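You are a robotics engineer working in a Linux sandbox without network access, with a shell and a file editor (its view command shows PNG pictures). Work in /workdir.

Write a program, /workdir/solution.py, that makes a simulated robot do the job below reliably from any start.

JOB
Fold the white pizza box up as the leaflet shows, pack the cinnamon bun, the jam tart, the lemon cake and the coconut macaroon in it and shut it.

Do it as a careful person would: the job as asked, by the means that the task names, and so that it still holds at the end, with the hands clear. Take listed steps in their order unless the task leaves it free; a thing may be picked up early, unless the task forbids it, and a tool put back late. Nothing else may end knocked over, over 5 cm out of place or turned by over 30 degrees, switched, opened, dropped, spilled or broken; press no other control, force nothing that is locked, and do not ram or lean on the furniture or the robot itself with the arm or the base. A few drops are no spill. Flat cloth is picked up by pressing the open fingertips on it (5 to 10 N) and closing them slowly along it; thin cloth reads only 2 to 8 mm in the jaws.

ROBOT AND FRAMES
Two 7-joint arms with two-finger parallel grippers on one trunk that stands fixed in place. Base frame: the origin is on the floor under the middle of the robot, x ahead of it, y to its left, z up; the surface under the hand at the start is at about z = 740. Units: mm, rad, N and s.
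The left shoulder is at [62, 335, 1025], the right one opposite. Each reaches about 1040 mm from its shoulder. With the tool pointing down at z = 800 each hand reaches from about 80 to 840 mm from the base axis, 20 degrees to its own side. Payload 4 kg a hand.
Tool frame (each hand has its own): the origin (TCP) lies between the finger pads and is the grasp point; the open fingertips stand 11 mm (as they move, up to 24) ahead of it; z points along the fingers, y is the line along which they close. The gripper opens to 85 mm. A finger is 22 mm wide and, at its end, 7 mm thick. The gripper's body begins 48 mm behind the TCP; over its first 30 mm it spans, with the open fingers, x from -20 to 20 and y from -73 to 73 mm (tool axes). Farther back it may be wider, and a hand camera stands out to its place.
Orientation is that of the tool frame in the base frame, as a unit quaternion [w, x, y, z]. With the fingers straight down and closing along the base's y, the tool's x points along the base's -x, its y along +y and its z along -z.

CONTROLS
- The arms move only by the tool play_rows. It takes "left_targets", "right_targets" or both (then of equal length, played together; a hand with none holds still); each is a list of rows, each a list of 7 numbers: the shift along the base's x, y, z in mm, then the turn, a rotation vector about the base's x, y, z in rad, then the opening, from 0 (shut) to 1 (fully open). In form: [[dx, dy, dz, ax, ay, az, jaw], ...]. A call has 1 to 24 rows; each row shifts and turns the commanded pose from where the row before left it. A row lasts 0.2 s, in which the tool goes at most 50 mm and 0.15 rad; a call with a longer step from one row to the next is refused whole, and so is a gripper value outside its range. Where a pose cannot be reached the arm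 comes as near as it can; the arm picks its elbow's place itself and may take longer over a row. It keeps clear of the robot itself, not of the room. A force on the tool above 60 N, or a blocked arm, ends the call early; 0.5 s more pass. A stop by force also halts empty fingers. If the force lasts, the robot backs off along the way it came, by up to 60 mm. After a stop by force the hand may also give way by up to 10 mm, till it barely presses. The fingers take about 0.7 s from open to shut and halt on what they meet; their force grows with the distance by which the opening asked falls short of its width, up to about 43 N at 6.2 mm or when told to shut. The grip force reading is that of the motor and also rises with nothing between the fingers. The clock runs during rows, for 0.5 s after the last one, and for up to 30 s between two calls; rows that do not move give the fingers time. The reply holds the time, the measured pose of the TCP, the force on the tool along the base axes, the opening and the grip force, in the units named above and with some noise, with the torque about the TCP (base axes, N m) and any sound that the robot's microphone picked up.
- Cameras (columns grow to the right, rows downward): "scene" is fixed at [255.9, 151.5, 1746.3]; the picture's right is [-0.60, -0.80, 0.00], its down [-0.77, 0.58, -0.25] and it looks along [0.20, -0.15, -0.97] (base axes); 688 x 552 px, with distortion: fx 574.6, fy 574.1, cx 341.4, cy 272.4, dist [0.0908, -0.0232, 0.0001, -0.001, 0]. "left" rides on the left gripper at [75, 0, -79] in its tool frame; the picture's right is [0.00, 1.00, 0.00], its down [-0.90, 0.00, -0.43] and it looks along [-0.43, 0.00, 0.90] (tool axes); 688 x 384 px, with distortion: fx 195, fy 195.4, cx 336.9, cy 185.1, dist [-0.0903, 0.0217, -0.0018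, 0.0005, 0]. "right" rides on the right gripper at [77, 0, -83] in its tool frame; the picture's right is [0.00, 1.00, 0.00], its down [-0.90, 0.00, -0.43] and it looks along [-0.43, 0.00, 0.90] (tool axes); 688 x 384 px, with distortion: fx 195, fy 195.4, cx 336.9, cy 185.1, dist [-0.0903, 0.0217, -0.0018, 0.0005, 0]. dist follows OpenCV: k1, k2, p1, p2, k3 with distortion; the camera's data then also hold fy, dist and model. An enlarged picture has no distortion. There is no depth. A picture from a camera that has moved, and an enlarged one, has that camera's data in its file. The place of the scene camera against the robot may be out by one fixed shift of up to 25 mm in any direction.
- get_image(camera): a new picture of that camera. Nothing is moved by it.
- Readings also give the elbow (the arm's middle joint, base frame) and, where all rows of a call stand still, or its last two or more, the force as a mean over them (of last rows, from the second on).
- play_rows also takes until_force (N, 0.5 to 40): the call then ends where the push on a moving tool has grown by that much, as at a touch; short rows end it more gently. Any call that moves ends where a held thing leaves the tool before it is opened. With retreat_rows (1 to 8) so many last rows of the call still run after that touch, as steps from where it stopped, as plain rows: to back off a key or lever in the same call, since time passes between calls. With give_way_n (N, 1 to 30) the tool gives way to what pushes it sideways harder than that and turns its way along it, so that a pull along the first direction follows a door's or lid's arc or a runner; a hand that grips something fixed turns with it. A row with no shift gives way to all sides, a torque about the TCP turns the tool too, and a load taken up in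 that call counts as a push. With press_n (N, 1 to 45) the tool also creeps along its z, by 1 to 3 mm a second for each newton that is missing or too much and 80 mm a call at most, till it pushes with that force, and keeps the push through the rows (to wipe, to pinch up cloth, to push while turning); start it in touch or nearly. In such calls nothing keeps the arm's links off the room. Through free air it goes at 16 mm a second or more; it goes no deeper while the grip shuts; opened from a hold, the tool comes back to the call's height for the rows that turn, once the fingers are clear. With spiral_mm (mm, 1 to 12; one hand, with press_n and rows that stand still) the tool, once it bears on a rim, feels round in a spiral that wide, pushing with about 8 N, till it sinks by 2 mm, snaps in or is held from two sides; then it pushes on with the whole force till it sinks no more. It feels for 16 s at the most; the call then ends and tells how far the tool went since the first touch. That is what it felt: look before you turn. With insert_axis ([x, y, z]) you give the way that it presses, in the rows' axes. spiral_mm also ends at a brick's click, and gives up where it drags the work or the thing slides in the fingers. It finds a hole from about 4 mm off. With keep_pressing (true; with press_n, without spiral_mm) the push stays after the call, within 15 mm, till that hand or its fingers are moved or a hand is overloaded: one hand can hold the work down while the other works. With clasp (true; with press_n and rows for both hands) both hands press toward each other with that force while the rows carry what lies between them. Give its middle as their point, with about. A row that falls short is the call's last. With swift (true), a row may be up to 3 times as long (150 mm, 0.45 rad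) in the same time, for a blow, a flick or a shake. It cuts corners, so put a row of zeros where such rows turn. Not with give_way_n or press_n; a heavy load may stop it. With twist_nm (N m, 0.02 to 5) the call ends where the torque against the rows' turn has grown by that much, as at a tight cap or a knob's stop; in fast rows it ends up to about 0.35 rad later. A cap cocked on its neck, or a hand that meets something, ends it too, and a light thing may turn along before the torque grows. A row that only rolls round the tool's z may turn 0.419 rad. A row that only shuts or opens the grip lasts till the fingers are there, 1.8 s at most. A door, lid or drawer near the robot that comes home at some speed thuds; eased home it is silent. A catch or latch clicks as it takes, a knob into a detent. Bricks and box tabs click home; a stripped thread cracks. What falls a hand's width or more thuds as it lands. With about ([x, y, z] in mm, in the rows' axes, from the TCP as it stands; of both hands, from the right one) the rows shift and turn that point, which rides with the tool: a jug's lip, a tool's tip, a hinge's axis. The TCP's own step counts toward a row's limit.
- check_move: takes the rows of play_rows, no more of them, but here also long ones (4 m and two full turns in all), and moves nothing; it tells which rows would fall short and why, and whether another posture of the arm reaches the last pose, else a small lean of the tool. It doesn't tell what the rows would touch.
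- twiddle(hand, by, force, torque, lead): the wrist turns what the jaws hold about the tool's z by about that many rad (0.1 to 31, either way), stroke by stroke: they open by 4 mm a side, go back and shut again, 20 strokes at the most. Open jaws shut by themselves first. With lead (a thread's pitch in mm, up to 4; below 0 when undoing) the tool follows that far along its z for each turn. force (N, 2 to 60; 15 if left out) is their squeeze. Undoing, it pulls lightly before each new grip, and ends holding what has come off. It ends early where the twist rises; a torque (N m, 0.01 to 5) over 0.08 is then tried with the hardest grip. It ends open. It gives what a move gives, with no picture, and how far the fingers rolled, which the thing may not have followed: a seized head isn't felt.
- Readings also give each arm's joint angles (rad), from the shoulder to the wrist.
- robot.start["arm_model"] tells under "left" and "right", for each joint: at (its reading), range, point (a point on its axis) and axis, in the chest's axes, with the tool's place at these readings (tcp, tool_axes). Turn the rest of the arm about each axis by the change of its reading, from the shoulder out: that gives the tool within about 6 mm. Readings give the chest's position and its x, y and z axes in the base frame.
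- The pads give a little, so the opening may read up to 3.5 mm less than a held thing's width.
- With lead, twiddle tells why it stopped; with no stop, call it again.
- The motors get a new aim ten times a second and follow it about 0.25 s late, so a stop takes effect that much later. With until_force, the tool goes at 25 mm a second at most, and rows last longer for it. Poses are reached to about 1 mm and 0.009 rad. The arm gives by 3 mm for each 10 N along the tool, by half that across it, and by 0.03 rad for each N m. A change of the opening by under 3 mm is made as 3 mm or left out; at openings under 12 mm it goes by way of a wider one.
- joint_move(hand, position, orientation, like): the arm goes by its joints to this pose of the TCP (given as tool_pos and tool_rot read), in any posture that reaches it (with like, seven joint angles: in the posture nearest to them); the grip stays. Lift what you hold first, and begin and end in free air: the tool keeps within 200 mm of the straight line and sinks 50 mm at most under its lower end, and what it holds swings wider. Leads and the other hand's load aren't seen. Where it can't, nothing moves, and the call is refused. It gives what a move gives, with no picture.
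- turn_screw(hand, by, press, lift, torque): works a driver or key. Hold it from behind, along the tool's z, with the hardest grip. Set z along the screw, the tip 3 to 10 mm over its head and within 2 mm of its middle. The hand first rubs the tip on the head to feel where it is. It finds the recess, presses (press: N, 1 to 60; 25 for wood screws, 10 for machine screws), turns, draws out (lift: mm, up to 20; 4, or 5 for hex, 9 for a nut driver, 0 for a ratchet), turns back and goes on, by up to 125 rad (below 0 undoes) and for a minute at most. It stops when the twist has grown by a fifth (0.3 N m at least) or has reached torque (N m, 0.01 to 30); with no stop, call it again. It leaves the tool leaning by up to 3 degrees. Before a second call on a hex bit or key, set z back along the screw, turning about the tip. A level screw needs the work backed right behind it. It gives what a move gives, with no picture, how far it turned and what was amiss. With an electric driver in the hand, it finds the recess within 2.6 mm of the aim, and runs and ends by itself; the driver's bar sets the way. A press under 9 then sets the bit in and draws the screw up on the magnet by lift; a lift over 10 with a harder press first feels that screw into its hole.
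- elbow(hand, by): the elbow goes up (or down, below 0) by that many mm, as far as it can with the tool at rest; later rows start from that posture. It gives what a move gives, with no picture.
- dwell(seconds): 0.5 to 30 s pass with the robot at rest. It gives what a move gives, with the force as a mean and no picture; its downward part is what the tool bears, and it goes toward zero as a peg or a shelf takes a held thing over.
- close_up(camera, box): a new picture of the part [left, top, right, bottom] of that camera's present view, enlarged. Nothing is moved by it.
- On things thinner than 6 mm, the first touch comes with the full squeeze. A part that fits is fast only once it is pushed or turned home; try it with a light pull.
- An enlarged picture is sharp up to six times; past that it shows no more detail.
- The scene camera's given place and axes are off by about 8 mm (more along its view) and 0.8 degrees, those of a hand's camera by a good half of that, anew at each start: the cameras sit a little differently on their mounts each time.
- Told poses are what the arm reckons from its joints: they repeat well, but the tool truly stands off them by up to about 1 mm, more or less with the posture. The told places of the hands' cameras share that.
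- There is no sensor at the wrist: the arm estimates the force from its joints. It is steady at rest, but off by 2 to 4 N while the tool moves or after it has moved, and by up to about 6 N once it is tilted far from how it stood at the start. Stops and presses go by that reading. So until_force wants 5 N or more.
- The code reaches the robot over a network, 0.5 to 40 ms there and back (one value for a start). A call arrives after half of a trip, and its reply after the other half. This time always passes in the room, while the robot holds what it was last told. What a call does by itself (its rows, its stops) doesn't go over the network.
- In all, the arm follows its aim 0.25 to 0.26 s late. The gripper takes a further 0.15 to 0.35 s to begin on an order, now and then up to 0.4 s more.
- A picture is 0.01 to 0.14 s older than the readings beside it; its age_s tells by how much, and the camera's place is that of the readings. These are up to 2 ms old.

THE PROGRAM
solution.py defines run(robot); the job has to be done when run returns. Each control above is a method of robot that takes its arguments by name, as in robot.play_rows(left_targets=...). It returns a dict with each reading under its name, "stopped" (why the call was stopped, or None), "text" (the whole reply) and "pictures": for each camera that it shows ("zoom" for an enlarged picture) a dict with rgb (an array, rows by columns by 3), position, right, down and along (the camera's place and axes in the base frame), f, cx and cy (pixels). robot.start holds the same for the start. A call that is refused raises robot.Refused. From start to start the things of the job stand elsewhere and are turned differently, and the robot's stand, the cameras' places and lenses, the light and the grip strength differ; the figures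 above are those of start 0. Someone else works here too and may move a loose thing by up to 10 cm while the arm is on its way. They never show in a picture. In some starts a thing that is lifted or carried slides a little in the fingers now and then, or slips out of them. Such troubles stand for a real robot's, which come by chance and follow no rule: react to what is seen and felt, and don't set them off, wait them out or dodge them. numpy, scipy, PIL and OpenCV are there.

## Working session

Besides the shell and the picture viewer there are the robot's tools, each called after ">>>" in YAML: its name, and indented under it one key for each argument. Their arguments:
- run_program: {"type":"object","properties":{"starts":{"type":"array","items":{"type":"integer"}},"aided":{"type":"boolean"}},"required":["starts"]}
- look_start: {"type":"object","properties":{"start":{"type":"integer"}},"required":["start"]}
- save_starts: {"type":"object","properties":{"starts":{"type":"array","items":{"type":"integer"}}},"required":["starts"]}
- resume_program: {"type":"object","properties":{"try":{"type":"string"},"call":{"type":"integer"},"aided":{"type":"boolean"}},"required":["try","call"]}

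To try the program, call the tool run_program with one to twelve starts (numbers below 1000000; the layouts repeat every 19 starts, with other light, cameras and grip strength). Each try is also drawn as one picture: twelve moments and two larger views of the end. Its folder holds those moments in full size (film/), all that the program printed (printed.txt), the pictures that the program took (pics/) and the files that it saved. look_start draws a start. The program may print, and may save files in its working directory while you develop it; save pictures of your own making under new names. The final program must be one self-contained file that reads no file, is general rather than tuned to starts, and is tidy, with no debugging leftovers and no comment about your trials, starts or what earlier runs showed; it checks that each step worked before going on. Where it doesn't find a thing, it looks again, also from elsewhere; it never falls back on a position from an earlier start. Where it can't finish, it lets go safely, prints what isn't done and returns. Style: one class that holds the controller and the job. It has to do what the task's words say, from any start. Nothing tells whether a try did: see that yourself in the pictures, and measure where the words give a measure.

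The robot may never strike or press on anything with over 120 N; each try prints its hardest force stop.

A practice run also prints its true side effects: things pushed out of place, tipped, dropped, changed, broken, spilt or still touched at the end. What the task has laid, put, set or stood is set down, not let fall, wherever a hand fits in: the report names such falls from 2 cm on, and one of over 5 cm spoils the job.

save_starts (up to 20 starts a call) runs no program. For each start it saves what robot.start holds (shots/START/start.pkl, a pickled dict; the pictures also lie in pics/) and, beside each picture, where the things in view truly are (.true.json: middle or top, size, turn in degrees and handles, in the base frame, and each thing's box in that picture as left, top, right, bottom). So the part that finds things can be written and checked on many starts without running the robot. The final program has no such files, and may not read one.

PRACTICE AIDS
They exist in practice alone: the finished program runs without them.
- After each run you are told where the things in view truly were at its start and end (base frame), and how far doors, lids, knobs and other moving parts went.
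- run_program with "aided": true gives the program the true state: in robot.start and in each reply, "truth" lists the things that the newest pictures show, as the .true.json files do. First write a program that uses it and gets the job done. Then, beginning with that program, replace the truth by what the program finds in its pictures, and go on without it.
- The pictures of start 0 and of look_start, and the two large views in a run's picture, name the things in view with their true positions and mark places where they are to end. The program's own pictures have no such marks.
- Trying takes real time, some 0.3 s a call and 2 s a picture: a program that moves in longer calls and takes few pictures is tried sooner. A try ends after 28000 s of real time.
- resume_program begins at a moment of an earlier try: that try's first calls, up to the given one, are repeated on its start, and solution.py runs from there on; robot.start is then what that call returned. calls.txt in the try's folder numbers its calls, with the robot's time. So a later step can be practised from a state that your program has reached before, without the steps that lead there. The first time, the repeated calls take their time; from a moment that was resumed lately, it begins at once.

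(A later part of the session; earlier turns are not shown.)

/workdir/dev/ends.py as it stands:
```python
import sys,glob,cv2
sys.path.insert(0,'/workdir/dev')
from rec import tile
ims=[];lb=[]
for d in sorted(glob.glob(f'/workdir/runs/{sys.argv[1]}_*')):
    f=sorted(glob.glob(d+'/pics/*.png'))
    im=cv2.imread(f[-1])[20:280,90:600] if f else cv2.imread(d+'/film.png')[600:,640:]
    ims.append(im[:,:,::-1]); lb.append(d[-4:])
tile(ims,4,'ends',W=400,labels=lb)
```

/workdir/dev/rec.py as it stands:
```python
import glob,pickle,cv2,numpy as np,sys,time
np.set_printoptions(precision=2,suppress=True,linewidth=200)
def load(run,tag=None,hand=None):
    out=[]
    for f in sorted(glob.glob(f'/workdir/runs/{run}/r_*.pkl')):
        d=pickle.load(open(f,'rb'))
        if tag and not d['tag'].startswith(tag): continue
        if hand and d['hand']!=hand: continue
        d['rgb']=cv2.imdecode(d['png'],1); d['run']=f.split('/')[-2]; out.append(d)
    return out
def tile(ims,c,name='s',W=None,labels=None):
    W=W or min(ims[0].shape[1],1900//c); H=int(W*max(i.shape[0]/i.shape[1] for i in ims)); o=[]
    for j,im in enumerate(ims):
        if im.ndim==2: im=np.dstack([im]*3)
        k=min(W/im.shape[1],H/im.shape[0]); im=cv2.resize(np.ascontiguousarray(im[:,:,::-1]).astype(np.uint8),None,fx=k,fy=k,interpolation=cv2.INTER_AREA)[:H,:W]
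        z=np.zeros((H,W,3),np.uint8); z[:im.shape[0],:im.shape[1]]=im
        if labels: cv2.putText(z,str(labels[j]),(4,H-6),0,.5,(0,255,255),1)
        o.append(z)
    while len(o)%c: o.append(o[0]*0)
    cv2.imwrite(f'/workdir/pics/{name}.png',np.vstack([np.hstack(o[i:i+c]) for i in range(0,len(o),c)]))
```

```bash
cd /workdir && python3 dev/ends.py 102 && cp pics/ends.png pics/ends102.png; cat runs/102_start5032/printed.txt; ls runs/102_start5032 runs/102_start5032/pics | tail -70; grep -n "def " solution.py
```

```text
The box is folded, packed and shut.
471_zoom.json
471_zoom.png
473_left.json
473_left.png
474_zoom.json
474_zoom.png
486_left.json
486_left.png
492_left.json
492_left.png
493_zoom.json
493_zoom.png
495_left.json
495_left.png
496_zoom.json
496_zoom.png
498_left.json
498_left.png
499_zoom.json
499_zoom.png
501_left.json
501_left.png
502_zoom.json
502_zoom.png
514_left.json
514_left.png
520_left.json
520_left.png
521_zoom.json
521_zoom.png
523_left.json
523_left.png
524_zoom.json
524_zoom.png
526_left.json
526_left.png
527_zoom.json
527_zoom.png
529_left.json
529_left.png
530_zoom.json
530_zoom.png
542_left.json
542_left.png
548_left.json
548_left.png
549_zoom.json
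549_zoom.png
551_left.json
551_left.png
552_zoom.json
552_zoom.png
554_left.json
554_left.png
555_zoom.json
555_zoom.png
557_left.json
557_left.png
558_zoom.json
558_zoom.png
569_left.json
569_left.png
576_left.json
576_left.png
577_zoom.json
577_zoom.png
580_left.json
580_left.png
597_left.json
597_left.png
45:def both_halves(half):
49:def blank():
61:        def mirrored(outline):
78:def unit(azimuth):
82:def azimuth_of(vector):
86:def at_most(vector, length):
90:def turn(vector):
95:def down(camera, lean=0.0, toward=0.0):
100:def lookout(hand, ahead=0.0, aside=0.0, outward=0.0):
106:def twist(hand, place, axes):
111:def tip_length(opening):
116:def slope(way, angle):
122:def folded(angles):
134:def inside(outline, points):
144:def edge_spots():
164:def sample(image, pixels):
171:def tints(rgb):
176:def level_grid(low, high, pitch, height):
185:    def __init__(self, robot):
202:    def origin(self):
206:    def mirror(self):
210:    def axes(self):
213:    def local(self, point):
217:    def call(self, control, **arguments):
224:    def wait(self, seconds):
227:    def measured(self, hand):
232:    def anchor(self, hand):
236:    def tip(self, hand):
241:    def push(self, hand):
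245:    def holds(self, hand):
248:    def give(self, hand, place, push):
255:    def reachable(self, hand, point, axes, pad):
267:    def pose(self, hand, point, axes, opening=0.0, pad=(0, 0, 0), push=(0, 0, 0)):
274:    def rows(last, poses, step, swing):
287:    def play(self, paths, step=40.0, swing=8.0, laden=None, **options):
316:    def move(self, hand, *poses, **options):
319:    def haul(self, hand, *poses, **options):
323:    def grip(self, hand, opening):
326:    def risen(self, hand, height):
331:    def swing_to(self, hand, pose):
340:    def bear_down(self):
346:    def trim(self, pushes):
357:    def picture(self, hand, part=None):
368:    def zoomed(self, view, point):
375:    def view_of(hand, picture, tools):
391:    def camera(self, view):
396:    def project(self, view, points):
407:    def in_sight(self, view, points):
420:    def panel_places(self):
425:    def outline(self, *names):
431:    def edges(self, view):
444:    def edges_shown(self, view):
466:    def steps(view, edges, span):
477:    def match(self, view, span):
490:    def agreement(self, view):
495:    def fit(self, views, loose=(), mounts=False, spans=(10, 6, 4, 3)):
503:        def take(values):
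508:        def misses(values):
529:    def search(self, views, low, high, yaws):
557:    def edge_field(self, views, grid, power):
569:    def chart(self, views):
600:    def calibrate(self):
612:    def survey(self):
634:    def share(self, views):
639:    def merit(self, views):
642:    def scan(self, views, name, expected):
651:    def settle(self, views, creases=(), states=()):
672:    def look(self, hand, *creases, states=()):
682:    def inspect(self, hand, y, camera, *creases, height=130, states=()):
689:    def spot_pastry(self, view, pastry, middle, reach, shun=()):
699:        def mean(image, weight, factor=1):
720:    def retire(self, *hands):
725:    def hold(self, hand, y):
743:    def let_go(self):
750:    def lift_edge(self, hand, name, y, force, lean):
758:        def at(radius, height, push=(0, 0, 0)):
792:    def bend(self, hand, name, y, top):
800:        def at(angle, force, off=(0, 0, 0)):
819:    def turn_ear(self, hand, name, top):
826:        def at(angle, rise=0):
838:    def end_pose(self, hand, name, chain, lean, opening=0.0):
846:    def scoop(self, hand, name):
852:        def at(radius, height, opening):
861:    def pinch_from_above(self, hand, name):
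868:    def spots(self, places, x, y):
872:    def lack(self, places, x, y, need):
877:    def best_place(self, stages):
895:    def straddle(self, hand, wall, axes):
899:    def draw_box(self, hand, wall, axes, opening, target):
914:    def slide_box(self, hand, wall, camera, opening, target):
924:    def pull_free(self, side, target):
938:    def side_needs(self, side):
943:    def tray_needs(self):
949:    def latch_needs(self):
953:    def lid_needs(self):
959:    def stand_up(self, name, held_at, least, top):
979:    def fold_sides(self):
981:        def trouble(side):
1000:    def fold_ears(self):
1014:    def square_sides(self):
1023:    def take_end(self, hand, name, holder, held_at):
1037:    def raise_front(self):
1055:    def crease_inner(self):
1057:        def at(y, z, lean=0, inward=0, downward=0):
1078:    def roll_inner(self):
1082:        def at(y, z, lean, opening):
1100:    def clamp_front(self):
1111:    def press_tabs(self):
1113:        def at(y, z, force=0):
1131:    def fold_front(self):
1164:    def hoist_lid(self, up, back_down):
1179:    def fold_back(self):
1198:    def lid_pose(self, back, lid, radius):
1204:    def fold_lid(self):
1234:    def way_to(self, point, axes, opening):
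1246:    def look_down_on(self, place, height, camera, opening):
1252:    def pinpoint(self, pastry, place):
1264:    def likely_place(self, view, pastry, middle):
1275:    def find_pastry(self, pastry, near):
1292:    def camera_for(pastry):
1296:    def grip_axes(self, pastry, spot):
1301:        def clearance(camera):
1313:    def carries(self):
1317:    def pick(self, pastry, place):
1322:        def at(z, opening):
1343:    def lower(self, spot, axes):
1345:        def at(z):
1353:    def set_down(self, pastry, source):
1357:        def carry_to(spot):
1371:    def pack(self, pastry, near):
1387:    def pack_all(self):
1395:    def close_lid(self, tuck):
1399:        def finger(y, z, lean):
1402:        def astride(gap, lean=None, opening=None):
1429:    def shut(self):
1445:    def back_out(self):
1453:    def work(self):
1468:def run(robot):
```

View /workdir/pics/ends102.png

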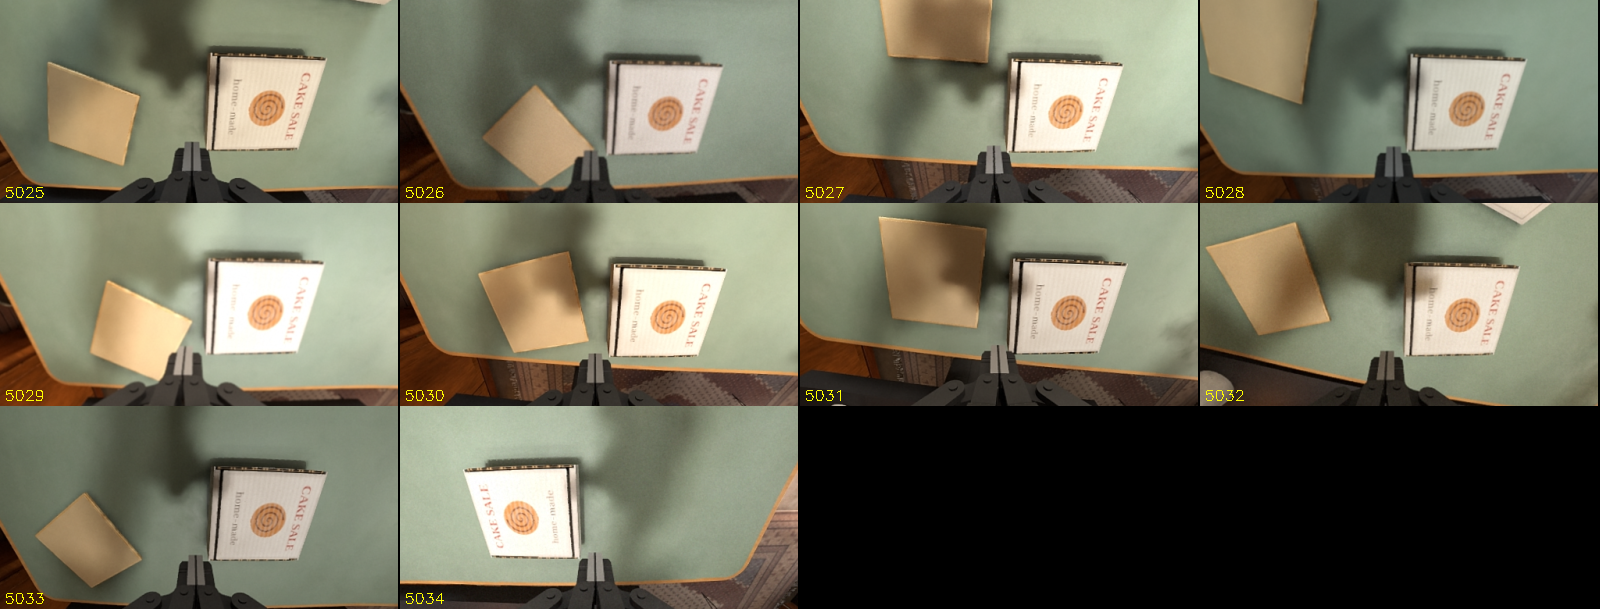

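```bash
cd /workdir && sed -n 1234,1469p solution.py; sed -n 425,492p runs/102_start5032/calls.txt | cut -c1-220
```

```text
    def way_to(self, point, axes, opening):
        """The left hand's way to a point, over the box's walls and round its raised lid."""
        start = self.tip('left')
        start[2] = max(start[2], 74)
        stops = [start, point]
        line = np.linspace(start, point, 20)
        if np.any((abs(line[:, 0]) < 150) & (abs(line[:, 1] - 190) < 90) & (line[:, 2] < 225)):
            outer = max(start[0], point[0], key=abs)
            x = outer if abs(outer) > 165 else -165
            stops[1:1] = [(x, *start[1:]), (x, *point[1:])]
        return [self.risen('left', 74)] + [self.pose('left', stop, axes, opening) for stop in stops[1:]]

    def look_down_on(self, place, height, camera, opening):
        """A view from the left camera straight above a place of the base frame."""
        x, y, _ = self.local(place) - 75 * unit(camera)
        self.move('left', *self.way_to((x, y, height), down(camera), opening))
        return self.picture('left')

    def pinpoint(self, pastry, place):
        """Looks closely at the place where a pastry seems to be. Returns its exact place, or None."""
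        for _ in range(3):
            in_box = np.abs(self.local(place)[:2]).max() < 90
            view = self.look_down_on(place, 80, FAR if in_box else self.camera_for(pastry), pastry.width + 12)
            guess, (place, score) = place, self.spot_pastry(self.zoomed(view, place), pastry, place, 35)
            if score < (0.48 if in_box else 0.62):
                return None
            if np.linalg.norm(place - guess) < 14:
                break
        return place

    def likely_place(self, view, pastry, middle):
        """Goes through the likeliest spots of a wide view, enlarged. Returns one that shows the pastry, or None."""
        shun = [self.pastries[other] for other in PASTRIES[:PASTRIES.index(pastry)]]
        for _ in range(4):
            spot, score = self.spot_pastry(view, pastry, middle, 260, shun)
            place, score = self.spot_pastry(self.zoomed(view, spot), pastry, spot, 35, shun)
            if score > 0.62:
                return place
            shun.append(spot)
        return None

    def find_pastry(self, pastry, near):
        """Looks for a pastry from above a likely place, then from elsewhere."""
        for x, y in (near[:2] + (30, 0), (540, 240), (680, 200), self.box[:2] + (30, 0), (420, 200), (560, 60),
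                     near[:2], self.box[:2] - (60, 0)):
            middle = np.array([x, y, TABLE])
            view = self.look_down_on(middle, 235, FAR, 85)
            for other in PASTRIES[PASTRIES.index(pastry) + 1:]:
                place, score = self.spot_pastry(view, other, middle, 260)
                if score > 0.62:
                    self.pastries[other] = place
            place = self.likely_place(view, pastry, middle)
            exact = None if place is None else self.pinpoint(pastry, place)
            if exact is not None:
                return exact
        raise JobFailed(f'the {pastry.name} is not to be seen')

    @staticmethod
    def camera_for(pastry):
        """The camera's azimuth with which the jaws lie along the box's diagonal at a pastry's place."""
        return 225 if np.prod(pastry.place) > 0 else 135

    def grip_axes(self, pastry, spot):
        """The tool axes with which the open fingers best clear the box and the other pastries."""
        others = [self.local(place)[:2] for other, place in self.pastries.items() if other != pastry]
        half = pastry.width / 2 + 6

        def clearance(camera):
            across, along = unit(camera)[:2], unit(camera + 90)[:2]
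            tips, knuckles = (np.array([spot[:2] + x * across + side * y * along for x in (-10, 0, 10)
                                        for side in (1, -1) for y in (half, half + thickness)])
                              for thickness in (14, 26))
            beyond = np.abs(knuckles).max(1) - 78
            gaps = [np.min(beyond if np.abs(spot[:2]).max() > 78 else -beyond) - 3]
            gaps += [np.linalg.norm(tips - other, axis=1).min() - 25 for other in others]
            return sum(min(gap, 6) for gap in gaps) - 0.01 * abs(camera - self.camera_for(pastry))

        return down(max(range(90, 271, 15), key=clearance))

    def carries(self):
        """Whether the left hand feels the slight push of a pastry between its fingers."""
        return np.mean([self.wait(0.5)['left_finger_force'] for _ in range(5)]) > 0.2

    def pick(self, pastry, place):
        """Feels down to what a pastry stands on and takes it gently. Tells whether it is in the fingers."""
        hand, spot = 'left', self.local(place)
        axes, wide, tight = self.grip_axes(pastry, spot), pastry.width + 12, pastry.width - SQUEEZE

        def at(z, opening):
            return self.pose(hand, (*spot[:2], z), axes, opening)

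        self.move(hand, at(80, wide), at(58, wide), step=25)
        now, score = self.spot_pastry(self.zoomed(self.picture(hand), place), pastry, place, 25)
        if score < 0.38 or np.linalg.norm(now - place) > 14:
            return False
        self.move(hand, at(-4, wide), step=4, until_force=6)
        ground = self.tip(hand)[2]
        if ground > 16:
            return False
        low = at(max(ground, 0) + 2, tight)
        self.move(hand, low._replace(opening=wide))
        self.grip(hand, tight)
        self.move(hand, at(ground + 10, tight), step=4)
        if self.carries():
            return True
        self.move(hand, low, step=4)
        self.grip(hand, wide)
        return False

    def lower(self, spot, axes):
        """Lowers the left hand's pastry at a spot. Tells whether nothing was in the way."""
        def at(z):
            return self.pose('left', (*spot[:2], z), axes, self.aim['left'].opening)

        clear = self.move('left', at(70), at(24), step=10, until_force=10)
        if clear:
            self.move('left', at(CARD + 1), step=2.5, until_force=5)
        return clear

    def set_down(self, pastry, source):
        """Carries the held pastry to its place, or else back to its source. Tells whether it got to its place."""
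        hand, axes = 'left', down(self.camera_for(pastry))

        def carry_to(spot):
            self.move(hand, *self.way_to((*spot[:2], 74), axes, self.aim[hand].opening), step=25, swing=6)

        carry_to(pastry.place)
        self.settle([self.picture(hand)])
        arrived = self.lower(pastry.place, axes)
        if not arrived and self.carries():
            carry_to(self.local(source))
            self.lower(self.local(source), axes)
        x, y, z = self.tip(hand)
        self.move(hand, *[self.pose(hand, (x, y, z + 1), axes, pastry.width + 5)] * 6)
        self.move(hand, self.risen(hand, 74), step=15)
        return arrived

    def pack(self, pastry, near):
        """Puts one pastry in its place. Returns where it was found."""
        to_come = np.array([other.place for other in PASTRIES[PASTRIES.index(pastry) + 1:]]).reshape(-1, 2)
        found, now = [], None
        for _ in range(6):
            found.append(self.find_pastry(pastry, near) if now is None else now)
            arrived = self.pick(pastry, found[-1]) and self.set_down(pastry, found[-1])
            near, now = self.measured('left').place, None
            if arrived:
                now = self.pinpoint(pastry, self.origin + self.axes @ (*pastry.place, 22))
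            if now is not None:
                self.pastries[pastry], spot = now, self.local(now)[:2]
                if np.abs(spot).max() < 40 and np.all(np.linalg.norm(to_come - spot, axis=1) > 49):
                    return found[0]
        raise JobFailed(f'the {pastry.name} does not get into its place')

    def pack_all(self):
        self.retire('right')
        near = np.array([510.0, 240.0])
        for pastry in PASTRIES:
            near = self.pack(pastry, near)

    # ---------------------------------------------------------------- shutting

    def close_lid(self, tuck):
        """One hand swings the lid over and presses it home while the other tucks the flap in, so deep."""
        fore, aft = self.fore, self.aft

        def finger(y, z, lean):
            return self.pose(fore, (0, y, z), down(FRONT, lean, FRONT), pad=(-11, 0, 0))

        def astride(gap, lean=None, opening=None):
            along, under = slope(FRONT, gap)
            point = (0, 81.6, 50.5) + 70 * along - CARD / 2 * under
            _, y, z = point - (0, 84, 27)
            axes = down(FAR, azimuth_of((-y, z)) if lean is None else lean, BACK)
            opening = min(85, np.hypot(y, z)) if opening is None else opening
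            return self.pose(aft, point, axes, opening, (0, -np.sign(axes[1, 1]) * opening / 2, 0))

        self.move(fore, finger(-105, 90, 35), finger(-105, 38, 35), finger(-83, 38, 35), step=25)
        self.move(aft, *[self.pose(aft, (0, 300, z), down(FAR, 20, BACK)) for z in (230, 110)])
        self.move(aft, *[self.lid_pose(*stage) for stage in (
            (35, 0, 140), (45, 5, 135), (55, 8, 125), (70, 5, 120), (80, 5, 120), (90, 5, 120), (90, 15, 115))],
            step=20)
        if self.move(aft, *[self.lid_pose(90, *stage) for stage in ((30, 100), (45, 85), (66, 72))], until_force=20):
            self.move(aft, *[astride(24, 20, opening) for opening in np.linspace(0, 85, 12)], astride(24), step=10)
            self.move(fore, finger(-110, 38, 35), finger(-112, 72, 8), step=15)
            self.move(fore, finger(-95, 70, 8), finger(-82, 63, 8), finger(tuck - 82, 57, 8), step=5)
            entered = self.move(aft, astride(18), astride(11), step=4, until_force=20)
            self.move(fore, finger(-100, 60, 8), finger(-150, 90, 8), step=15)
            if entered:
                self.move(aft, astride(5), astride(0), step=4, until_force=20)
                self.wait(6)
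        here = self.aim[aft]
        self.move(aft, *[here._replace(place=here.place + self.axes @ away)
                         for away in ((0, 10, 5), (0, 60, 80), (0, 160, 150))], step=12)
        self.retire(aft)

    def shut(self):
        self.retire(self.aft)
        self.inspect(self.fore, -60, FAR, 'back')
        for tuck in (15, 19, 17):
            self.close_lid(tuck)
            states = [dict(self.angles, back=back, lid=lid, flap=flap)
                      for back, lid, flap in ((88.0, 92.0, 88.0), (85.0, 75.0, 70.0), (55.0, 50.0, 64.0))]
            self.wait(10)
            self.inspect(self.fore, -110, FAR, 'lid', 'back', height=170, states=states)
            if abs(self.angles['back'] + self.angles['lid'] - 180) < 5:
                self.retire(self.fore)
                return
        raise JobFailed('the lid does not stay shut')

    # ---------------------------------------------------------------- the job

    def back_out(self):
        """Lets go of everything and lifts both hands."""
        self.let_go()
        for hand in SHOULDER:
            if self.holds(hand):
                self.grip(hand, min(self.state[hand + '_opening'] + 25, 85))
        self.play({hand: [self.risen(hand, 240)] for hand in SHOULDER}, step=20)

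    def work(self):
        steps = {'find the blank': self.survey, 'raise the sides': self.fold_sides, 'turn the ears in': self.fold_ears,
                 'latch the front wall': self.fold_front, 'crease the back wall and the flap': self.fold_back,
                 'fold the wings and raise the lid': self.fold_lid, 'pack the pastries': self.pack_all,
                 'shut the box': self.shut}
        for number, step in enumerate(steps.values()):
            try:
                step()
            except (JobFailed, self.robot.Refused) as trouble:
                self.back_out()
                print(f'Stopped: {trouble}. Not done: {", ".join(list(steps)[number:])}.')
                return
        print('The box is folded, packed and shut.')


def run(robot):
    BoxPacker(robot).work()
425 735.7 s get_image
426 736.0 s close_up
427 739.5 s play_rows
428 740.3 s play_rows
429 741.8 s play_rows
430 742.7 s play_rows
431 743.7 s dwell
432 744.7 s dwell
433 745.7 s dwell
434 746.7 s dwell
435 747.7 s dwell
436 751.8 s play_rows
437 752.1 s get_image
438 755.2 s play_rows
439 757.3 s play_rows
440 759.4 s play_rows
441 760.9 s play_rows
442 762.8 s play_rows
443 763.1 s get_image
444 763.5 s close_up
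445 766.2 s play_rows
446 766.5 s get_image
447 768.0 s close_up
448 770.0 s play_rows
449 770.3 s get_image
450 770.6 s close_up
451 772.2 s play_rows
452 772.5 s get_image
453 772.9 s close_up
454 776.5 s play_rows
455 777.2 s play_rows
456 778.7 s play_rows
457 779.6 s play_rows
458 780.6 s dwell
459 781.6 s dwell
460 782.6 s dwell
461 783.6 s dwell
462 784.6 s dwell
463 788.8 s play_rows
464 789.1 s get_image
465 792.0 s play_rows
466 794.1 s play_rows
467 795.8 s play_rows
468 797.5 s play_rows
469 799.4 s play_rows
470 799.7 s get_image
471 800.0 s close_up
472 802.9 s play_rows
473 803.2 s get_image
474 804.4 s close_up
475 806.4 s play_rows
476 806.7 s get_image
477 807.0 s close_up
478 808.4 s play_rows
479 808.7 s get_image
480 809.0 s close_up
481 812.6 s play_rows
482 813.3 s play_rows
483 814.8 s play_rows
484 815.7 s play_rows
485 816.7 s dwell
486 817.7 s dwell
487 818.7 s dwell
488 819.8 s dwell
489 820.8 s dwell
490 824.5 s play_rows
491 824.8 s get_image
492 827.9 s play_rows
```

```bash
cd /workdir && sed -n 750,792p solution.py; sed -n 959,978p solution.py; sed -n 1100,1163p solution.py; grep -il "thud" runs/10[12]_*/calls.txt; grep -h -o -i "stopped[^;]*" runs/10[12]_*/calls.txt | sort | uniq -c | sort -rn | head
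```

```text
    def lift_edge(self, hand, name, y, force, lean):
        """Raises a lying panel by pushing on its cut edge with the pad of an open finger and dragging that up."""
        panel = PANELS[name]
        out, opening = unit(panel.way), 66
        hinge = np.array([panel.hinge[0], y, 0])
        axes = down(BACK if panel.way in (NEAR, FAR) else FAR, lean, panel.way)
        pad = np.array([0, opening / 2 * np.sign(axes[:, 1] @ out), 0])

        def at(radius, height, push=(0, 0, 0)):
            return self.pose(hand, hinge + radius * out + height * UP, axes, opening, pad, push)

        radius, gap, _ = panel.length * unit(max(self.angles[name], 0))
        height = max(gap - 5, 0)
        ground = -5 * UP * (height == 0)
        self.move(hand, self.risen(hand, 80), at(radius + 8, 80), at(radius + 8, height + 8))
        self.move(hand, at(radius + 8, height, ground), at(radius, height, ground),
                  at(radius - 2, height, ground - 8 * out), step=4)
        for _ in range(2):
            ground[2] = min(ground[2], self.push(hand)[2]) if height == 0 else self.push(hand)[2]
            self.trim({hand: ground - force * out, self.holder: force / 4 * out - 32 * UP})
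        reached = 0.0
        for _ in range(20):
            contact = self.tip(hand) + axes @ pad - hinge
            edge = contact + (gap - height) * UP
            angle = azimuth_of((edge @ out, edge[2]))
            along, under = slope(panel.way, angle)
            pressure = -self.push(hand) @ along
            if pressure < 0.35 * force or edge @ along < panel.length - 12:
                break
            reached = angle
            if angle > 55:
                break
            step = self.give(hand, self.aim[hand].place, 0.7 * (pressure - force) * along)
            step -= self.axes @ slope(panel.way, angle + 3)[1] * (4 if angle < 22 else 7)
            self.move(hand, self.aim[hand]._replace(place=self.aim[hand].place + step), step=3)
        pinned = self.aim[self.holder]
        eased = self.measured(self.holder).place + self.give(self.holder, pinned.place, -28 * UP)
        self.play({hand: [at(contact @ out, contact[2] + 3), at(panel.length + 14, contact[2] + 15)],
                   self.holder: [pinned._replace(place=eased)]}, step=15)
        self.angles[name] = max(self.angles[name], (0.5 if name == 'inner' else 0.6) * reached - 9)
        self.look(hand, *([] if reached > 55 else [name]))

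    def bend(self, hand, name, y, top):
    def stand_up(self, name, held_at, least, top):
        """Raises a side or a wing and overbends it till it rests at the angle least or more."""
        hand, y = self.aft, held_at + 35
        ears = [ear for ear, panel in PANELS.items() if panel.parent == name]
        for force, lean in EDGE_PUSHES:
            self.hold(self.fore, held_at)
            if self.angles[name] < 18:
                self.inspect(hand, y + 65, FAR)
                self.lift_edge(hand, name, y, force, lean)
            if self.angles[name] >= 18:
                self.bend(hand, name, y, top)
                states = [{**self.angles, **dict.fromkeys(ears, splay)} for splay in (-15.0, -42.0) if ears]
                self.inspect(hand, y + 50, BACK, name, *ears[-1:], name, states=states)
                self.angles.update({ear: self.angles[ears[-1]] for ear in ears})
                if self.angles[name] >= least:
                    return
                if self.angles[name] > 70:
                    top, least = min(top + (least + 2.5 - self.angles[name]) / 0.6, 168), least - 2
        raise JobFailed(f'a {name[0]} does not stay up')

    def clamp_front(self):
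        """Squeezes the double wall beside its middle, again and again. Tells whether its two layers lie together."""
        spots = [(0, 12)] + 4 * [(-45, 13), (-45, 24)]
        poses = [self.pose(self.fore, (x, -78.4, z), down(FAR), 24) for x, z in spots]
        for start, end in zip(poses, poses[1:]):
            self.move(self.fore, start, start, start, end, step=10)
            self.grip(self.fore, 6)
            if self.state[self.fore + '_opening'] < 13:
                return True
        return False

    def press_tabs(self):
        """Presses on the top of the clamped double wall till the tabs click into their slots."""
        def at(y, z, force=0):
            return self.pose(self.aft, (45, y, z), down(BACK, 35, BACK), push=-force * UP)

        self.let_go()
        clamp, y = self.aim[self.fore], -82.5
        self.move(self.aft, at(-20, 80), at(y, 70), at(y, 62), at(y, 58), step=15)
        for force, drag in ((15, 0), (25, 0), (32, 0), (38, 10), (42, 20), (45, 30), (47, 35)):
            latched = self.clicks > 0
            dragging = clamp._replace(place=clamp.place + self.give(self.fore, clamp.place, -drag * UP))
            self.play({self.aft: [at(y, 58, force)], self.fore: [dragging]}, step=3)
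            slipped_off = self.tip(self.aft)[2] < 48
            if latched or slipped_off:
                break
            y += 0.6 * np.clip(self.tip(self.fore)[1] - 4 - self.tip(self.aft)[1], -3, 3)
        self.wait(3)
        self.play({self.aft: [at(y, 60), at(y, 70), at(20, 90)], self.fore: [clamp]}, step=15)
        self.move(self.aft, self.pose(self.aft, (0, 200, 150), down(BACK)))

    def fold_front(self):
        """Rolls the front wall over the ears and latches it, then draws the box to a good place for the lid."""
        hand, wall = self.fore, (0, -78.4)
        self.square_sides()
        self.raise_front()
        self.crease_inner()
        upright = dict(self.angles, front=89.5, top=83.0, inner=96.0)
        upright.update({(kind, side): 90.0 for kind in ('side', 'front ear') for side in (1, -1)})
        sprung = dict(upright, front=54.0, top=55.0, inner=48.0)
        self.clicks = 0
        for _ in range(4):
            self.hold(self.aft, 30)
            self.roll_inner()
            clamped = self.clamp_front()
            if clamped:
                self.press_tabs()
            self.angles = dict(upright)
            if self.clicks:
                self.grip(hand, 50)
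                self.inspect(hand, -60, FAR)
                self.slide_box(hand, wall, FAR, 5, self.best_place([(1, *self.lid_needs())]))
                return
            self.hold(self.aft, 30)
            self.grip(hand, 50)
            self.move(hand, self.risen(hand, 90))
            self.wait(20)
            self.inspect(hand, -60, FAR, 'front', states=[upright, sprung])
            if self.angles['front'] < 30:
                self.crease_inner()
            elif clamped and self.angles['front'] > 68:
                self.slide_box(hand, wall, FAR, 5, self.best_place([(1, *self.latch_needs())]))
        raise JobFailed('the tabs do not click into their slots')
```

```bash
cd /workdir && ls runs/102_start5032/pics/*_zoom.png | tail -32 | head -16; python3 - <<'E'
import glob,re,json
from PIL import Image,ImageDraw
fs=sorted(glob.glob('runs/102_start5032/pics/*_left.png'))
fs=[f for f in fs if 425<=int(f.split('/')[-1][:3])<=468]
W,H=516,288
im=Image.new('RGB',(W*3,H*((len(fs)+2)//3)))
for i,f in enumerate(fs):
    t=Image.open(f).convert('RGB').resize((W,H)); d=ImageDraw.Draw(t)
    j=json.load(open(f[:-3]+'json'))
    import math
    r=j.get('right')
    print(f, j.get('position'), None if r is None else round(math.degrees(math.atan2(r[1],r[0])),1))
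    d.text((5,5),f.split('/')[-1],fill='yellow'); im.paste(t,((i%3)*W,(i//3)*H))
im.save('pics/bun5032.png')
E
for d in runs/10[12]_start*; do echo -n "$d picks: "; awk '{printf "%s ", $4}' $d/calls.txt | grep -o "dwell dwell dwell dwell dwell" | wc -l; done
```

```text
runs/102_start5032/pics/468_zoom.png
runs/102_start5032/pics/471_zoom.png
runs/102_start5032/pics/474_zoom.png
runs/102_start5032/pics/493_zoom.png
runs/102_start5032/pics/496_zoom.png
runs/102_start5032/pics/499_zoom.png
runs/102_start5032/pics/502_zoom.png
runs/102_start5032/pics/521_zoom.png
runs/102_start5032/pics/524_zoom.png
runs/102_start5032/pics/527_zoom.png
runs/102_start5032/pics/530_zoom.png
runs/102_start5032/pics/549_zoom.png
runs/102_start5032/pics/552_zoom.png
runs/102_start5032/pics/555_zoom.png
runs/102_start5032/pics/558_zoom.png
runs/102_start5032/pics/577_zoom.png
runs/102_start5032/pics/425_left.png [431.4, -232.9, 811.1] 8.2
runs/102_start5032/pics/435_left.png [431.4, -233.0, 811.2] 8.2
runs/102_start5032/pics/438_left.png [431.4, -233.0, 811.2] 8.2
runs/102_start5032/pics/444_left.png [378.5, -54.7, 918.7] 12.1
runs/102_start5032/pics/453_left.png [376.2, -54.8, 811.4] 12.6
runs/102_start5032/pics/461_left.png [376.2, -54.5, 811.4] 12.6
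runs/102_start5032/pics/467_left.png [541.4, 239.2, 1069.0] -74.9
runs/101_start5016 picks: 4
runs/101_start5017 picks: 4
runs/101_start5018 picks: 4
runs/101_start5019 picks: 4
runs/101_start5020 picks: 4
runs/101_start5021 picks: 4
runs/101_start5022 picks: 4
runs/101_start5023 picks: 4
runs/101_start5024 picks: 4
runs/102_start5025 picks: 4
runs/102_start5026 picks: 4
runs/102_start5027 picks: 4
runs/102_start5028 picks: 4
runs/102_start5029 picks: 4
runs/102_start5030 picks: 4
runs/102_start5031 picks: 4
runs/102_start5032 picks: 4
runs/102_start5033 picks: 4
runs/102_start5034 picks: 4
```

View /workdir/pics/bun5032.png

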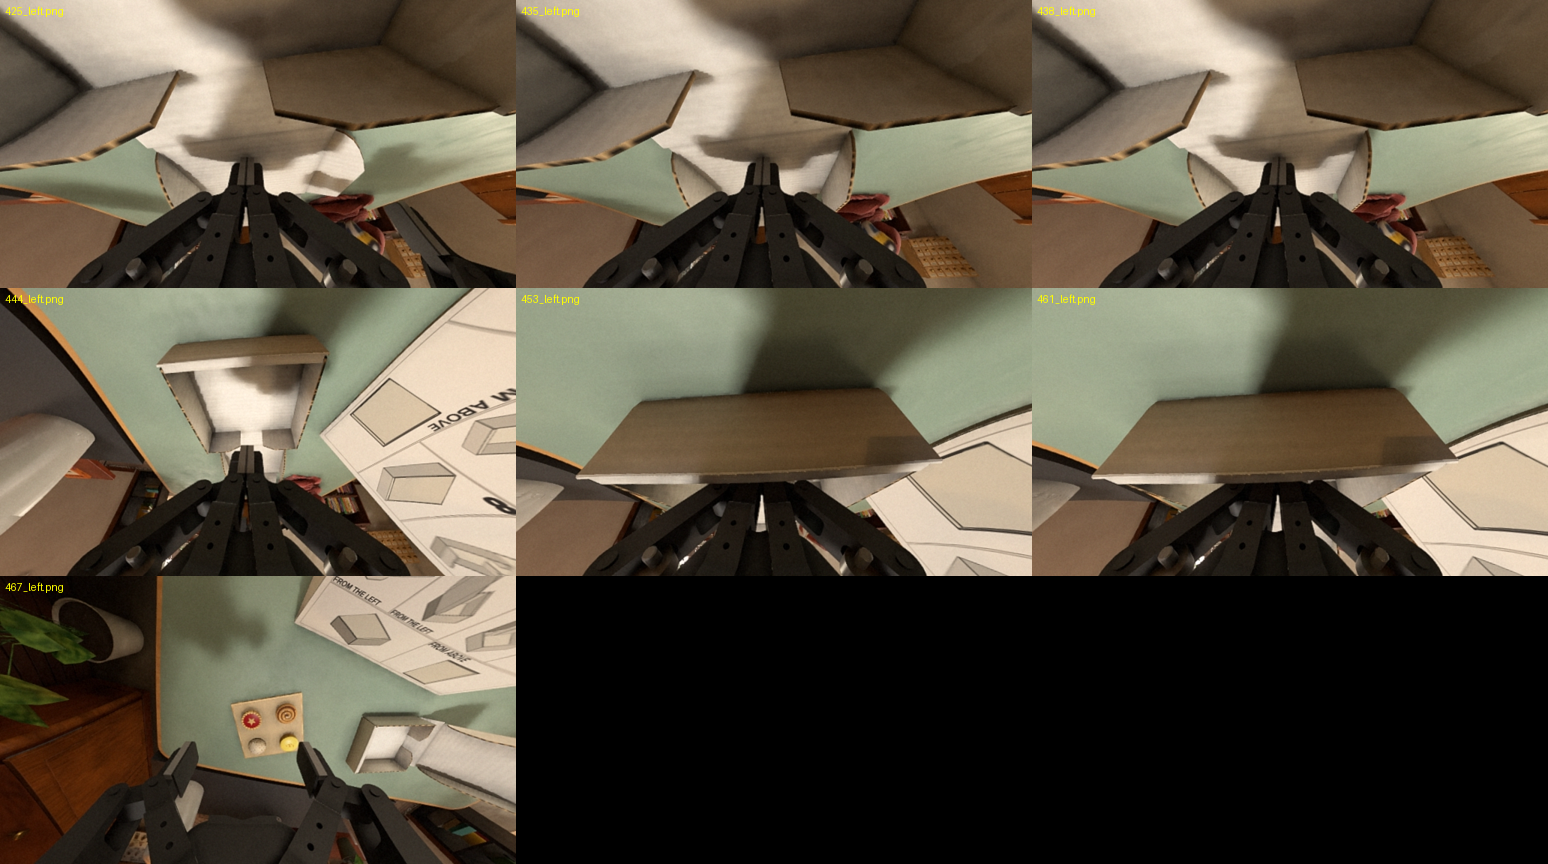

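```bash
cd /workdir && python3 - <<'E'
import glob,json,math
from PIL import Image,ImageDraw
fs=sorted(glob.glob('runs/102_start5032/pics/*_left.png'))
fs=[f for f in fs if 469<=int(f.split('/')[-1][:3])<=495]+['runs/102_start5032/pics/576_left.png']
W,H=516,288
im=Image.new('RGB',(W*3,H*((len(fs)+2)//3)))
for i,f in enumerate(fs):
    t=Image.open(f).convert('RGB').resize((W,H)); d=ImageDraw.Draw(t)
    j=json.load(open(f[:-3]+'json')); r=j['right']
    print(f, j['position'], round(math.degrees(math.atan2(r[1],r[0])),1))
    d.text((5,5),f.split('/')[-1],fill='yellow'); im.paste(t,((i%3)*W,(i//3)*H))
im.save('pics/bun5032b.png')
E
cmp solution.py dev/final_101.py && echo same; grep -nE "open\(|truth|pickle|imwrite|\.save|self\.log|self\.say|print\(|^import|^from|^class " solution.py; grep -n "#" solution.py
```

```text
runs/102_start5032/pics/470_left.png [425.9, 120.4, 921.8] -120.2
runs/102_start5032/pics/473_left.png [496.2, 140.5, 900.9] -75.4
runs/102_start5032/pics/486_left.png [508.1, -243.4, 919.5] -119.8
runs/102_start5032/pics/492_left.png [442.8, -203.5, 923.1] -74.5
runs/102_start5032/pics/495_left.png [453.8, 120.9, 1069.9] -74.7
runs/102_start5032/pics/576_left.png [428.0, -150.8, 925.0] -74.9
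same
7:import re
8:import time
9:from collections import namedtuple
11:import cv2
12:import numpy as np
13:from scipy import ndimage
14:from scipy.signal import fftconvolve
15:from scipy.spatial.transform import Rotation
41:class JobFailed(Exception):
182:class BoxPacker:
1463:                print(f'Stopped: {trouble}. Not done: {", ".join(list(steps)[number:])}.')
1465:        print('The box is folded, packed and shut.')
199:    # ---------------------------------------------------------------- arms
355:    # ---------------------------------------------------------------- cameras
718:    # ---------------------------------------------------------------- handling the card
936:    # ---------------------------------------------------------------- the leaflet's steps
1232:    # ---------------------------------------------------------------- packing
1393:    # ---------------------------------------------------------------- shutting
1443:    # ---------------------------------------------------------------- the job
```

View /workdir/pics/bun5032b.png

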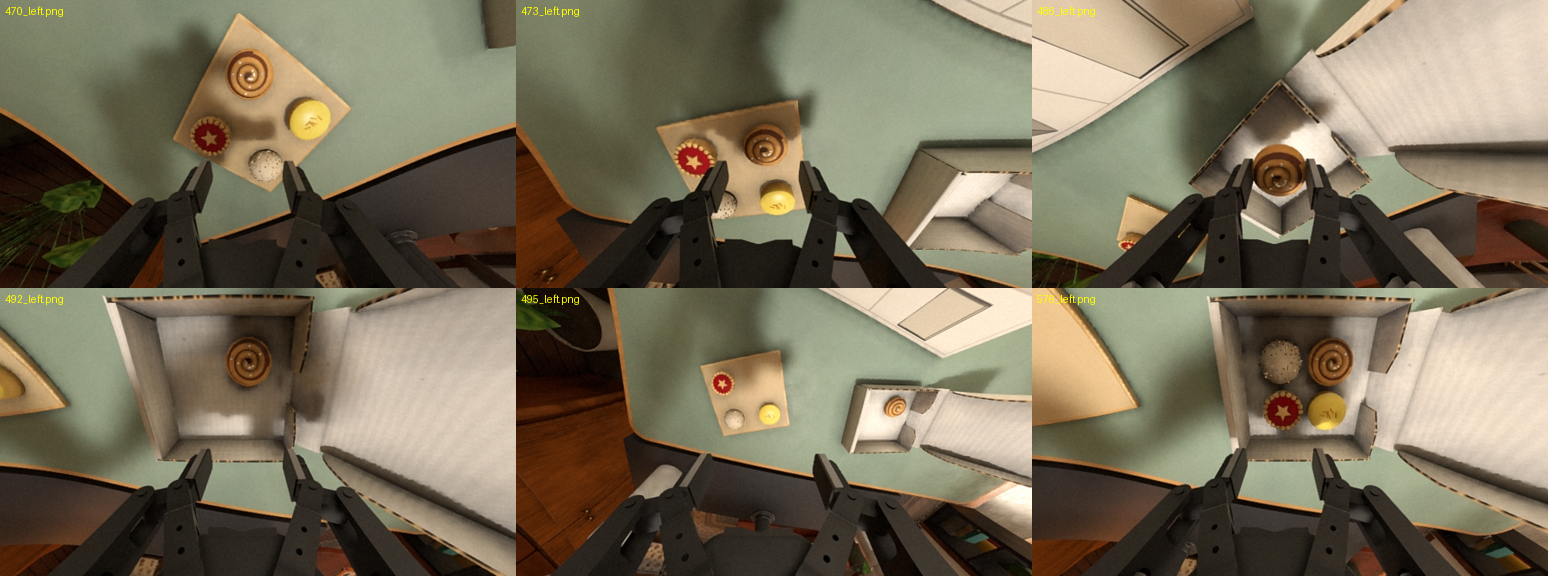

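View /workdir/runs/102_start5032/film.png

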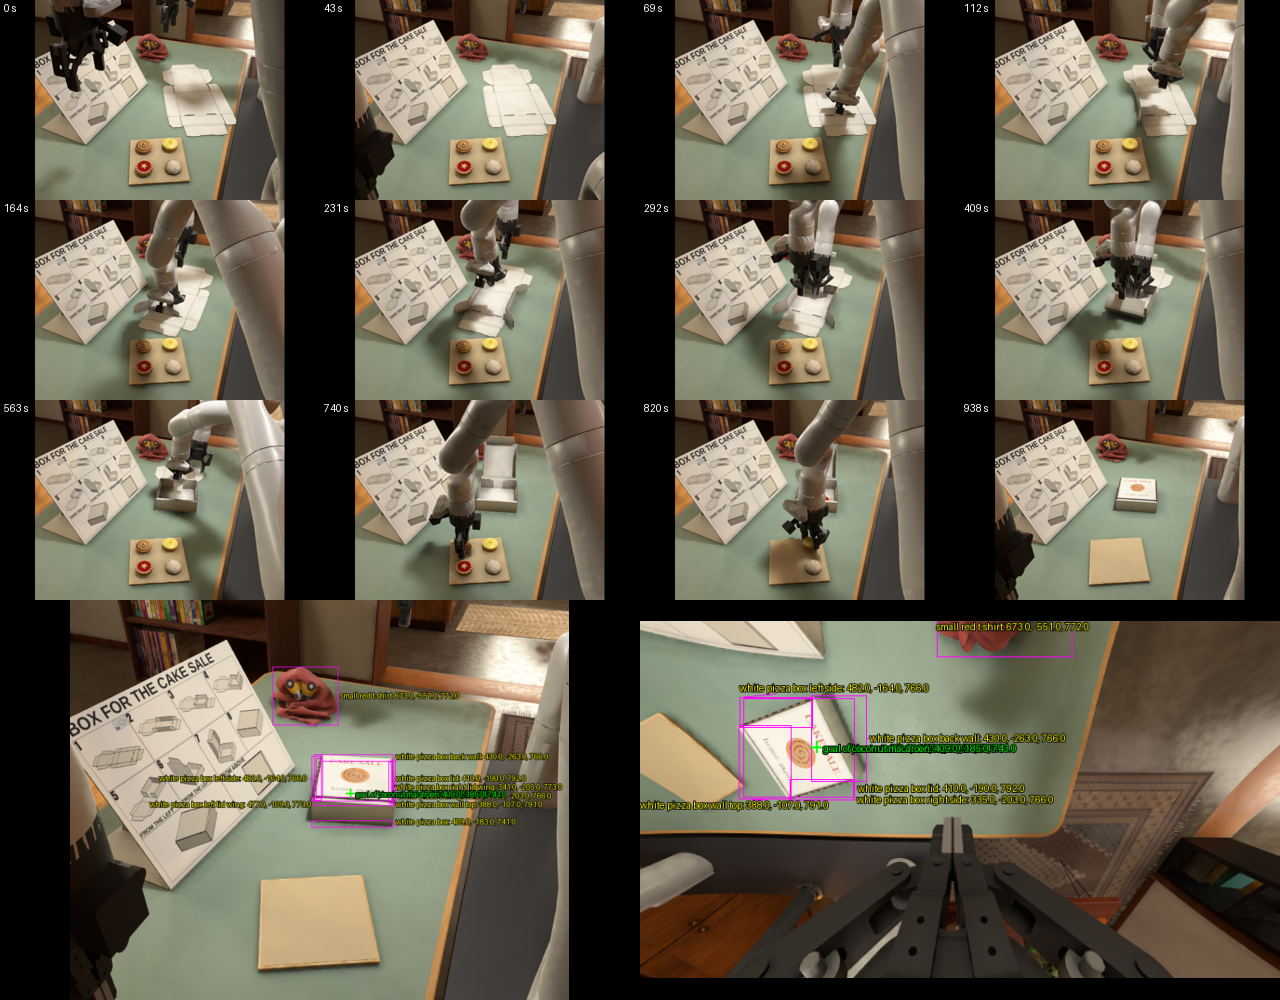

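```bash
cd /workdir && sed -n 1023,1036p solution.py; python3 - <<'E'
import glob,json,math
for d in sorted(glob.glob('runs/10[12]_start*')):
    out=[]
    for f in sorted(glob.glob(d+'/pics/*_left.json')+glob.glob(d+'/pics/*_right.json')):
        j=json.load(open(f)); a=math.degrees(math.asin(j['right'][2]))
        if 3<abs(a)<12 and j['position'][2]<930: out.append(f"{f.split('/')[-1][:5]}:{a:.1f}@{j['position'][2]:.0f}")
    print(d[-4:],len(out),' '.join(out))
E
```

```text
    def take_end(self, hand, name, holder, held_at):
        """Lifts the panel at one end of the blank far enough to pinch it, and pinches it."""
        for force, lean in EDGE_PUSHES:
            self.hold(holder, held_at)
            self.inspect(hand, PANELS[name].hinge[1], FAR, *[name] * bool(self.angles[name]))
            if self.angles[name] < 17:
                self.lift_edge(hand, name, PANELS[name].hinge[1], force, lean)
            if self.angles[name] >= 17:
                (self.scoop if self.angles[name] < 48 else self.pinch_from_above)(hand, name)
                if self.holds(hand) and self.state[hand + '_opening'] < 2 * CARD:
                    return
                self.grip(hand, 36)
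        raise JobFailed('an end of the blank cannot be lifted')

5016 7 067_r:-5.5@897 131_r:5.4@902 238_l:5.6@899 321_r:-5.5@894 365_r:-5.6@889 391_r:5.4@872 409_r:4.8@888
5017 7 068_r:5.4@900 126_r:-5.4@878 147_r:-4.9@898 256_l:5.4@901 337_r:-5.6@894 382_r:-5.5@890 410_r:5.6@893
5018 6 067_r:-5.7@898 129_r:5.2@897 235_l:5.2@897 326_r:-5.3@892 371_r:-5.5@894 399_r:5.5@891
5019 21 067_r:-5.3@897 132_r:5.6@899 239_l:5.5@903 308_l:5.0@915 313_l:5.3@811 329_l:5.0@813 330_r:-5.5@892 336_l:3.3@918 349_l:5.3@916 356_l:5.2@810 360_l:5.0@811 376_l:4.7@812 377_r:-5.5@894 385_l:4.8@812 388_l:4.8@812 404_l:4.7@812 405_r:5.5@892 413_l:4.7@812 417_l:4.7@812 432_l:3.4@811 440_l:3.4@812
5020 6 066_r:-5.7@896 129_r:5.6@901 236_l:5.5@902 332_r:-5.5@893 377_r:-5.3@895 405_r:5.6@890
5021 6 067_r:-5.6@897 132_r:5.5@901 246_l:5.7@901 331_r:-5.3@894 376_r:-5.7@894 405_r:5.4@893
5022 6 067_r:-5.6@899 130_r:5.5@900 231_l:5.6@899 317_r:-5.5@892 362_r:-5.5@895 390_r:5.7@893
5023 24 041_l:10.3@922 047_l:11.1@815 067_l:10.9@816 068_r:5.6@902 078_l:10.9@816 131_r:-5.5@898 238_l:5.5@903 305_l:4.3@918 310_l:5.2@812 325_l:4.9@813 326_r:-5.3@893 345_l:4.5@917 352_l:4.9@812 355_l:4.9@812 371_l:4.6@814 372_r:-5.5@893 380_l:4.6@814 383_l:4.6@814 399_l:4.6@814 400_r:5.7@893 409_l:4.6@814 412_l:4.6@814 428_l:3.3@812 435_l:3.3@812
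5024 7 033_l:4.4@924 067_r:-5.3@899 130_r:5.6@901 252_l:5.5@901 340_r:-5.4@893 386_r:-5.5@894 414_r:5.7@892
5025 6 069_r:5.6@901 130_r:-5.5@897 238_l:5.4@899 322_r:-5.5@893 367_r:-5.4@891 395_r:5.4@893
5026 6 068_r:5.5@901 130_r:-5.6@899 244_l:5.2@900 331_r:-5.7@894 376_r:-5.5@894 404_r:5.4@892
5027 10 041_l:5.3@920 047_l:6.2@812 066_l:5.8@813 067_r:-5.8@899 078_l:6.1@813 130_r:5.5@898 237_l:5.5@899 321_r:-5.5@894 367_r:-5.8@895 395_r:5.3@892
5028 6 067_r:-5.4@900 130_r:5.4@899 237_l:5.5@899 320_r:-5.3@894 366_r:-5.3@894 394_r:5.7@892
5029 6 067_r:-5.5@898 130_r:5.7@901 237_l:5.4@903 322_r:-5.4@893 368_r:-5.3@894 396_r:5.8@893
5030 8 022_r:5.6@920 063_r:-5.5@876 087_r:-5.1@902 161_r:5.7@901 267_l:5.2@899 348_r:-5.6@892 393_r:-5.5@895 422_r:5.6@893
5031 8 022_r:4.2@922 033_l:4.4@911 070_r:-5.7@898 143_r:5.4@896 248_l:5.2@899 369_r:-5.8@893 414_r:-5.5@890 442_r:5.4@891
5032 26 041_l:8.2@920 047_l:8.9@814 067_l:8.8@814 068_r:5.6@902 078_l:8.8@814 130_r:-5.5@900 237_l:5.5@901 306_l:3.6@810 321_l:3.4@811 322_r:-5.3@892 348_l:3.8@810 351_l:3.8@810 364_l:3.4@811 365_r:-5.5@877 367_l:3.4@811 379_l:3.4@811 380_r:-5.1@877 382_l:3.4@811 397_l:3.4@811 398_r:-6.1@890 406_l:3.5@811 410_l:3.5@811 425_l:3.4@811 426_r:5.3@892 435_l:3.4@811 438_l:3.4@811
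5033 6 069_r:5.6@900 131_r:-5.7@898 238_l:5.5@903 325_r:-5.5@893 371_r:-5.8@894 399_r:5.5@892
5034 6 068_l:-5.5@900 130_l:5.5@899 246_r:-5.3@898 321_l:5.7@894 366_l:5.7@894 395_l:-5.6@895
```

```bash
cd /workdir && cat runs/101_start5017/pics/$(ls runs/101_start5017/pics | grep _left.json | tail -1); python3 - <<'E'
import glob,json,math,numpy as np,cv2
B={5017:(544,79,-172),5019:(446,164,67),5020:(567,147,-55),5023:(369,153,82),5024:(527,85,-132),5025:(423,98,-111),5026:(419,129,126),5027:(682,82,179),5030:(508,113,15),5031:(491,31,-90),5032:(367,141,-65),5016:(458,205,-171)}
tiles=[]
for s,(x,y,a) in B.items():
    f=sorted(glob.glob(f'runs/10[12]_start{s}/pics/*_left.json'))[-1]
    j=json.load(open(f)); im=cv2.imread(f[:-4]+'png')
    R=np.array([j['right'],j['down'],j['along']]); p=np.array(j['position'])
    c,sn=math.cos(math.radians(a)),math.sin(math.radians(a))
    P=np.array([[x+c*u-sn*v,y+sn*u+c*v,748] for u,v in ((85,85),(85,-85),(-85,-85),(-85,85))])
    K=np.array([[j.get('fx',j.get('f')),0,j['cx']],[0,j.get('fy',j.get('f')),j['cy']],[0,0,1]])
    uv,_=cv2.projectPoints((P-p)@R.T,np.zeros(3),np.zeros(3),K,np.array(j['dist'],float))
    for q in uv[:,0]: cv2.drawMarker(im,tuple(int(round(t)) for t in q),(0,0,255),cv2.MARKER_CROSS,12,2)
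    cv2.putText(im,str(s),(5,375),0,0.7,(0,255,255),2)
    tiles.append(im[:,:400])
cv2.imwrite('pics/boards.png',np.vstack([np.hstack(tiles[i:i+4]) for i in (0,4,8)]))
for f in sorted(glob.glob('runs/101_start5017/pics/*_left.json'))[-4:]:
    r=json.load(open(f))['right']; print(f,round(math.degrees(math.atan2(r[1],r[0])),1))
E
```

```text
{"position": [581.7, -33.3, 1018.6], "right": [0.0463, -0.9989, -0.0001], "down": [-0.9019, -0.0418, 0.4301], "along": [-0.4296, -0.0199, -0.9028], "f": 195.0, "cx": 336.9, "cy": 185.1, "fy": 195.4, "dist": [-0.0903, 0.0217, -0.0018, 0.0005, 0], "model": "radial", "age_s": 0.108}runs/101_start5017/pics/553_left.json -42.8
runs/101_start5017/pics/560_left.json -87.3
runs/101_start5017/pics/564_left.json -87.4
runs/101_start5017/pics/581_left.json -87.3
```

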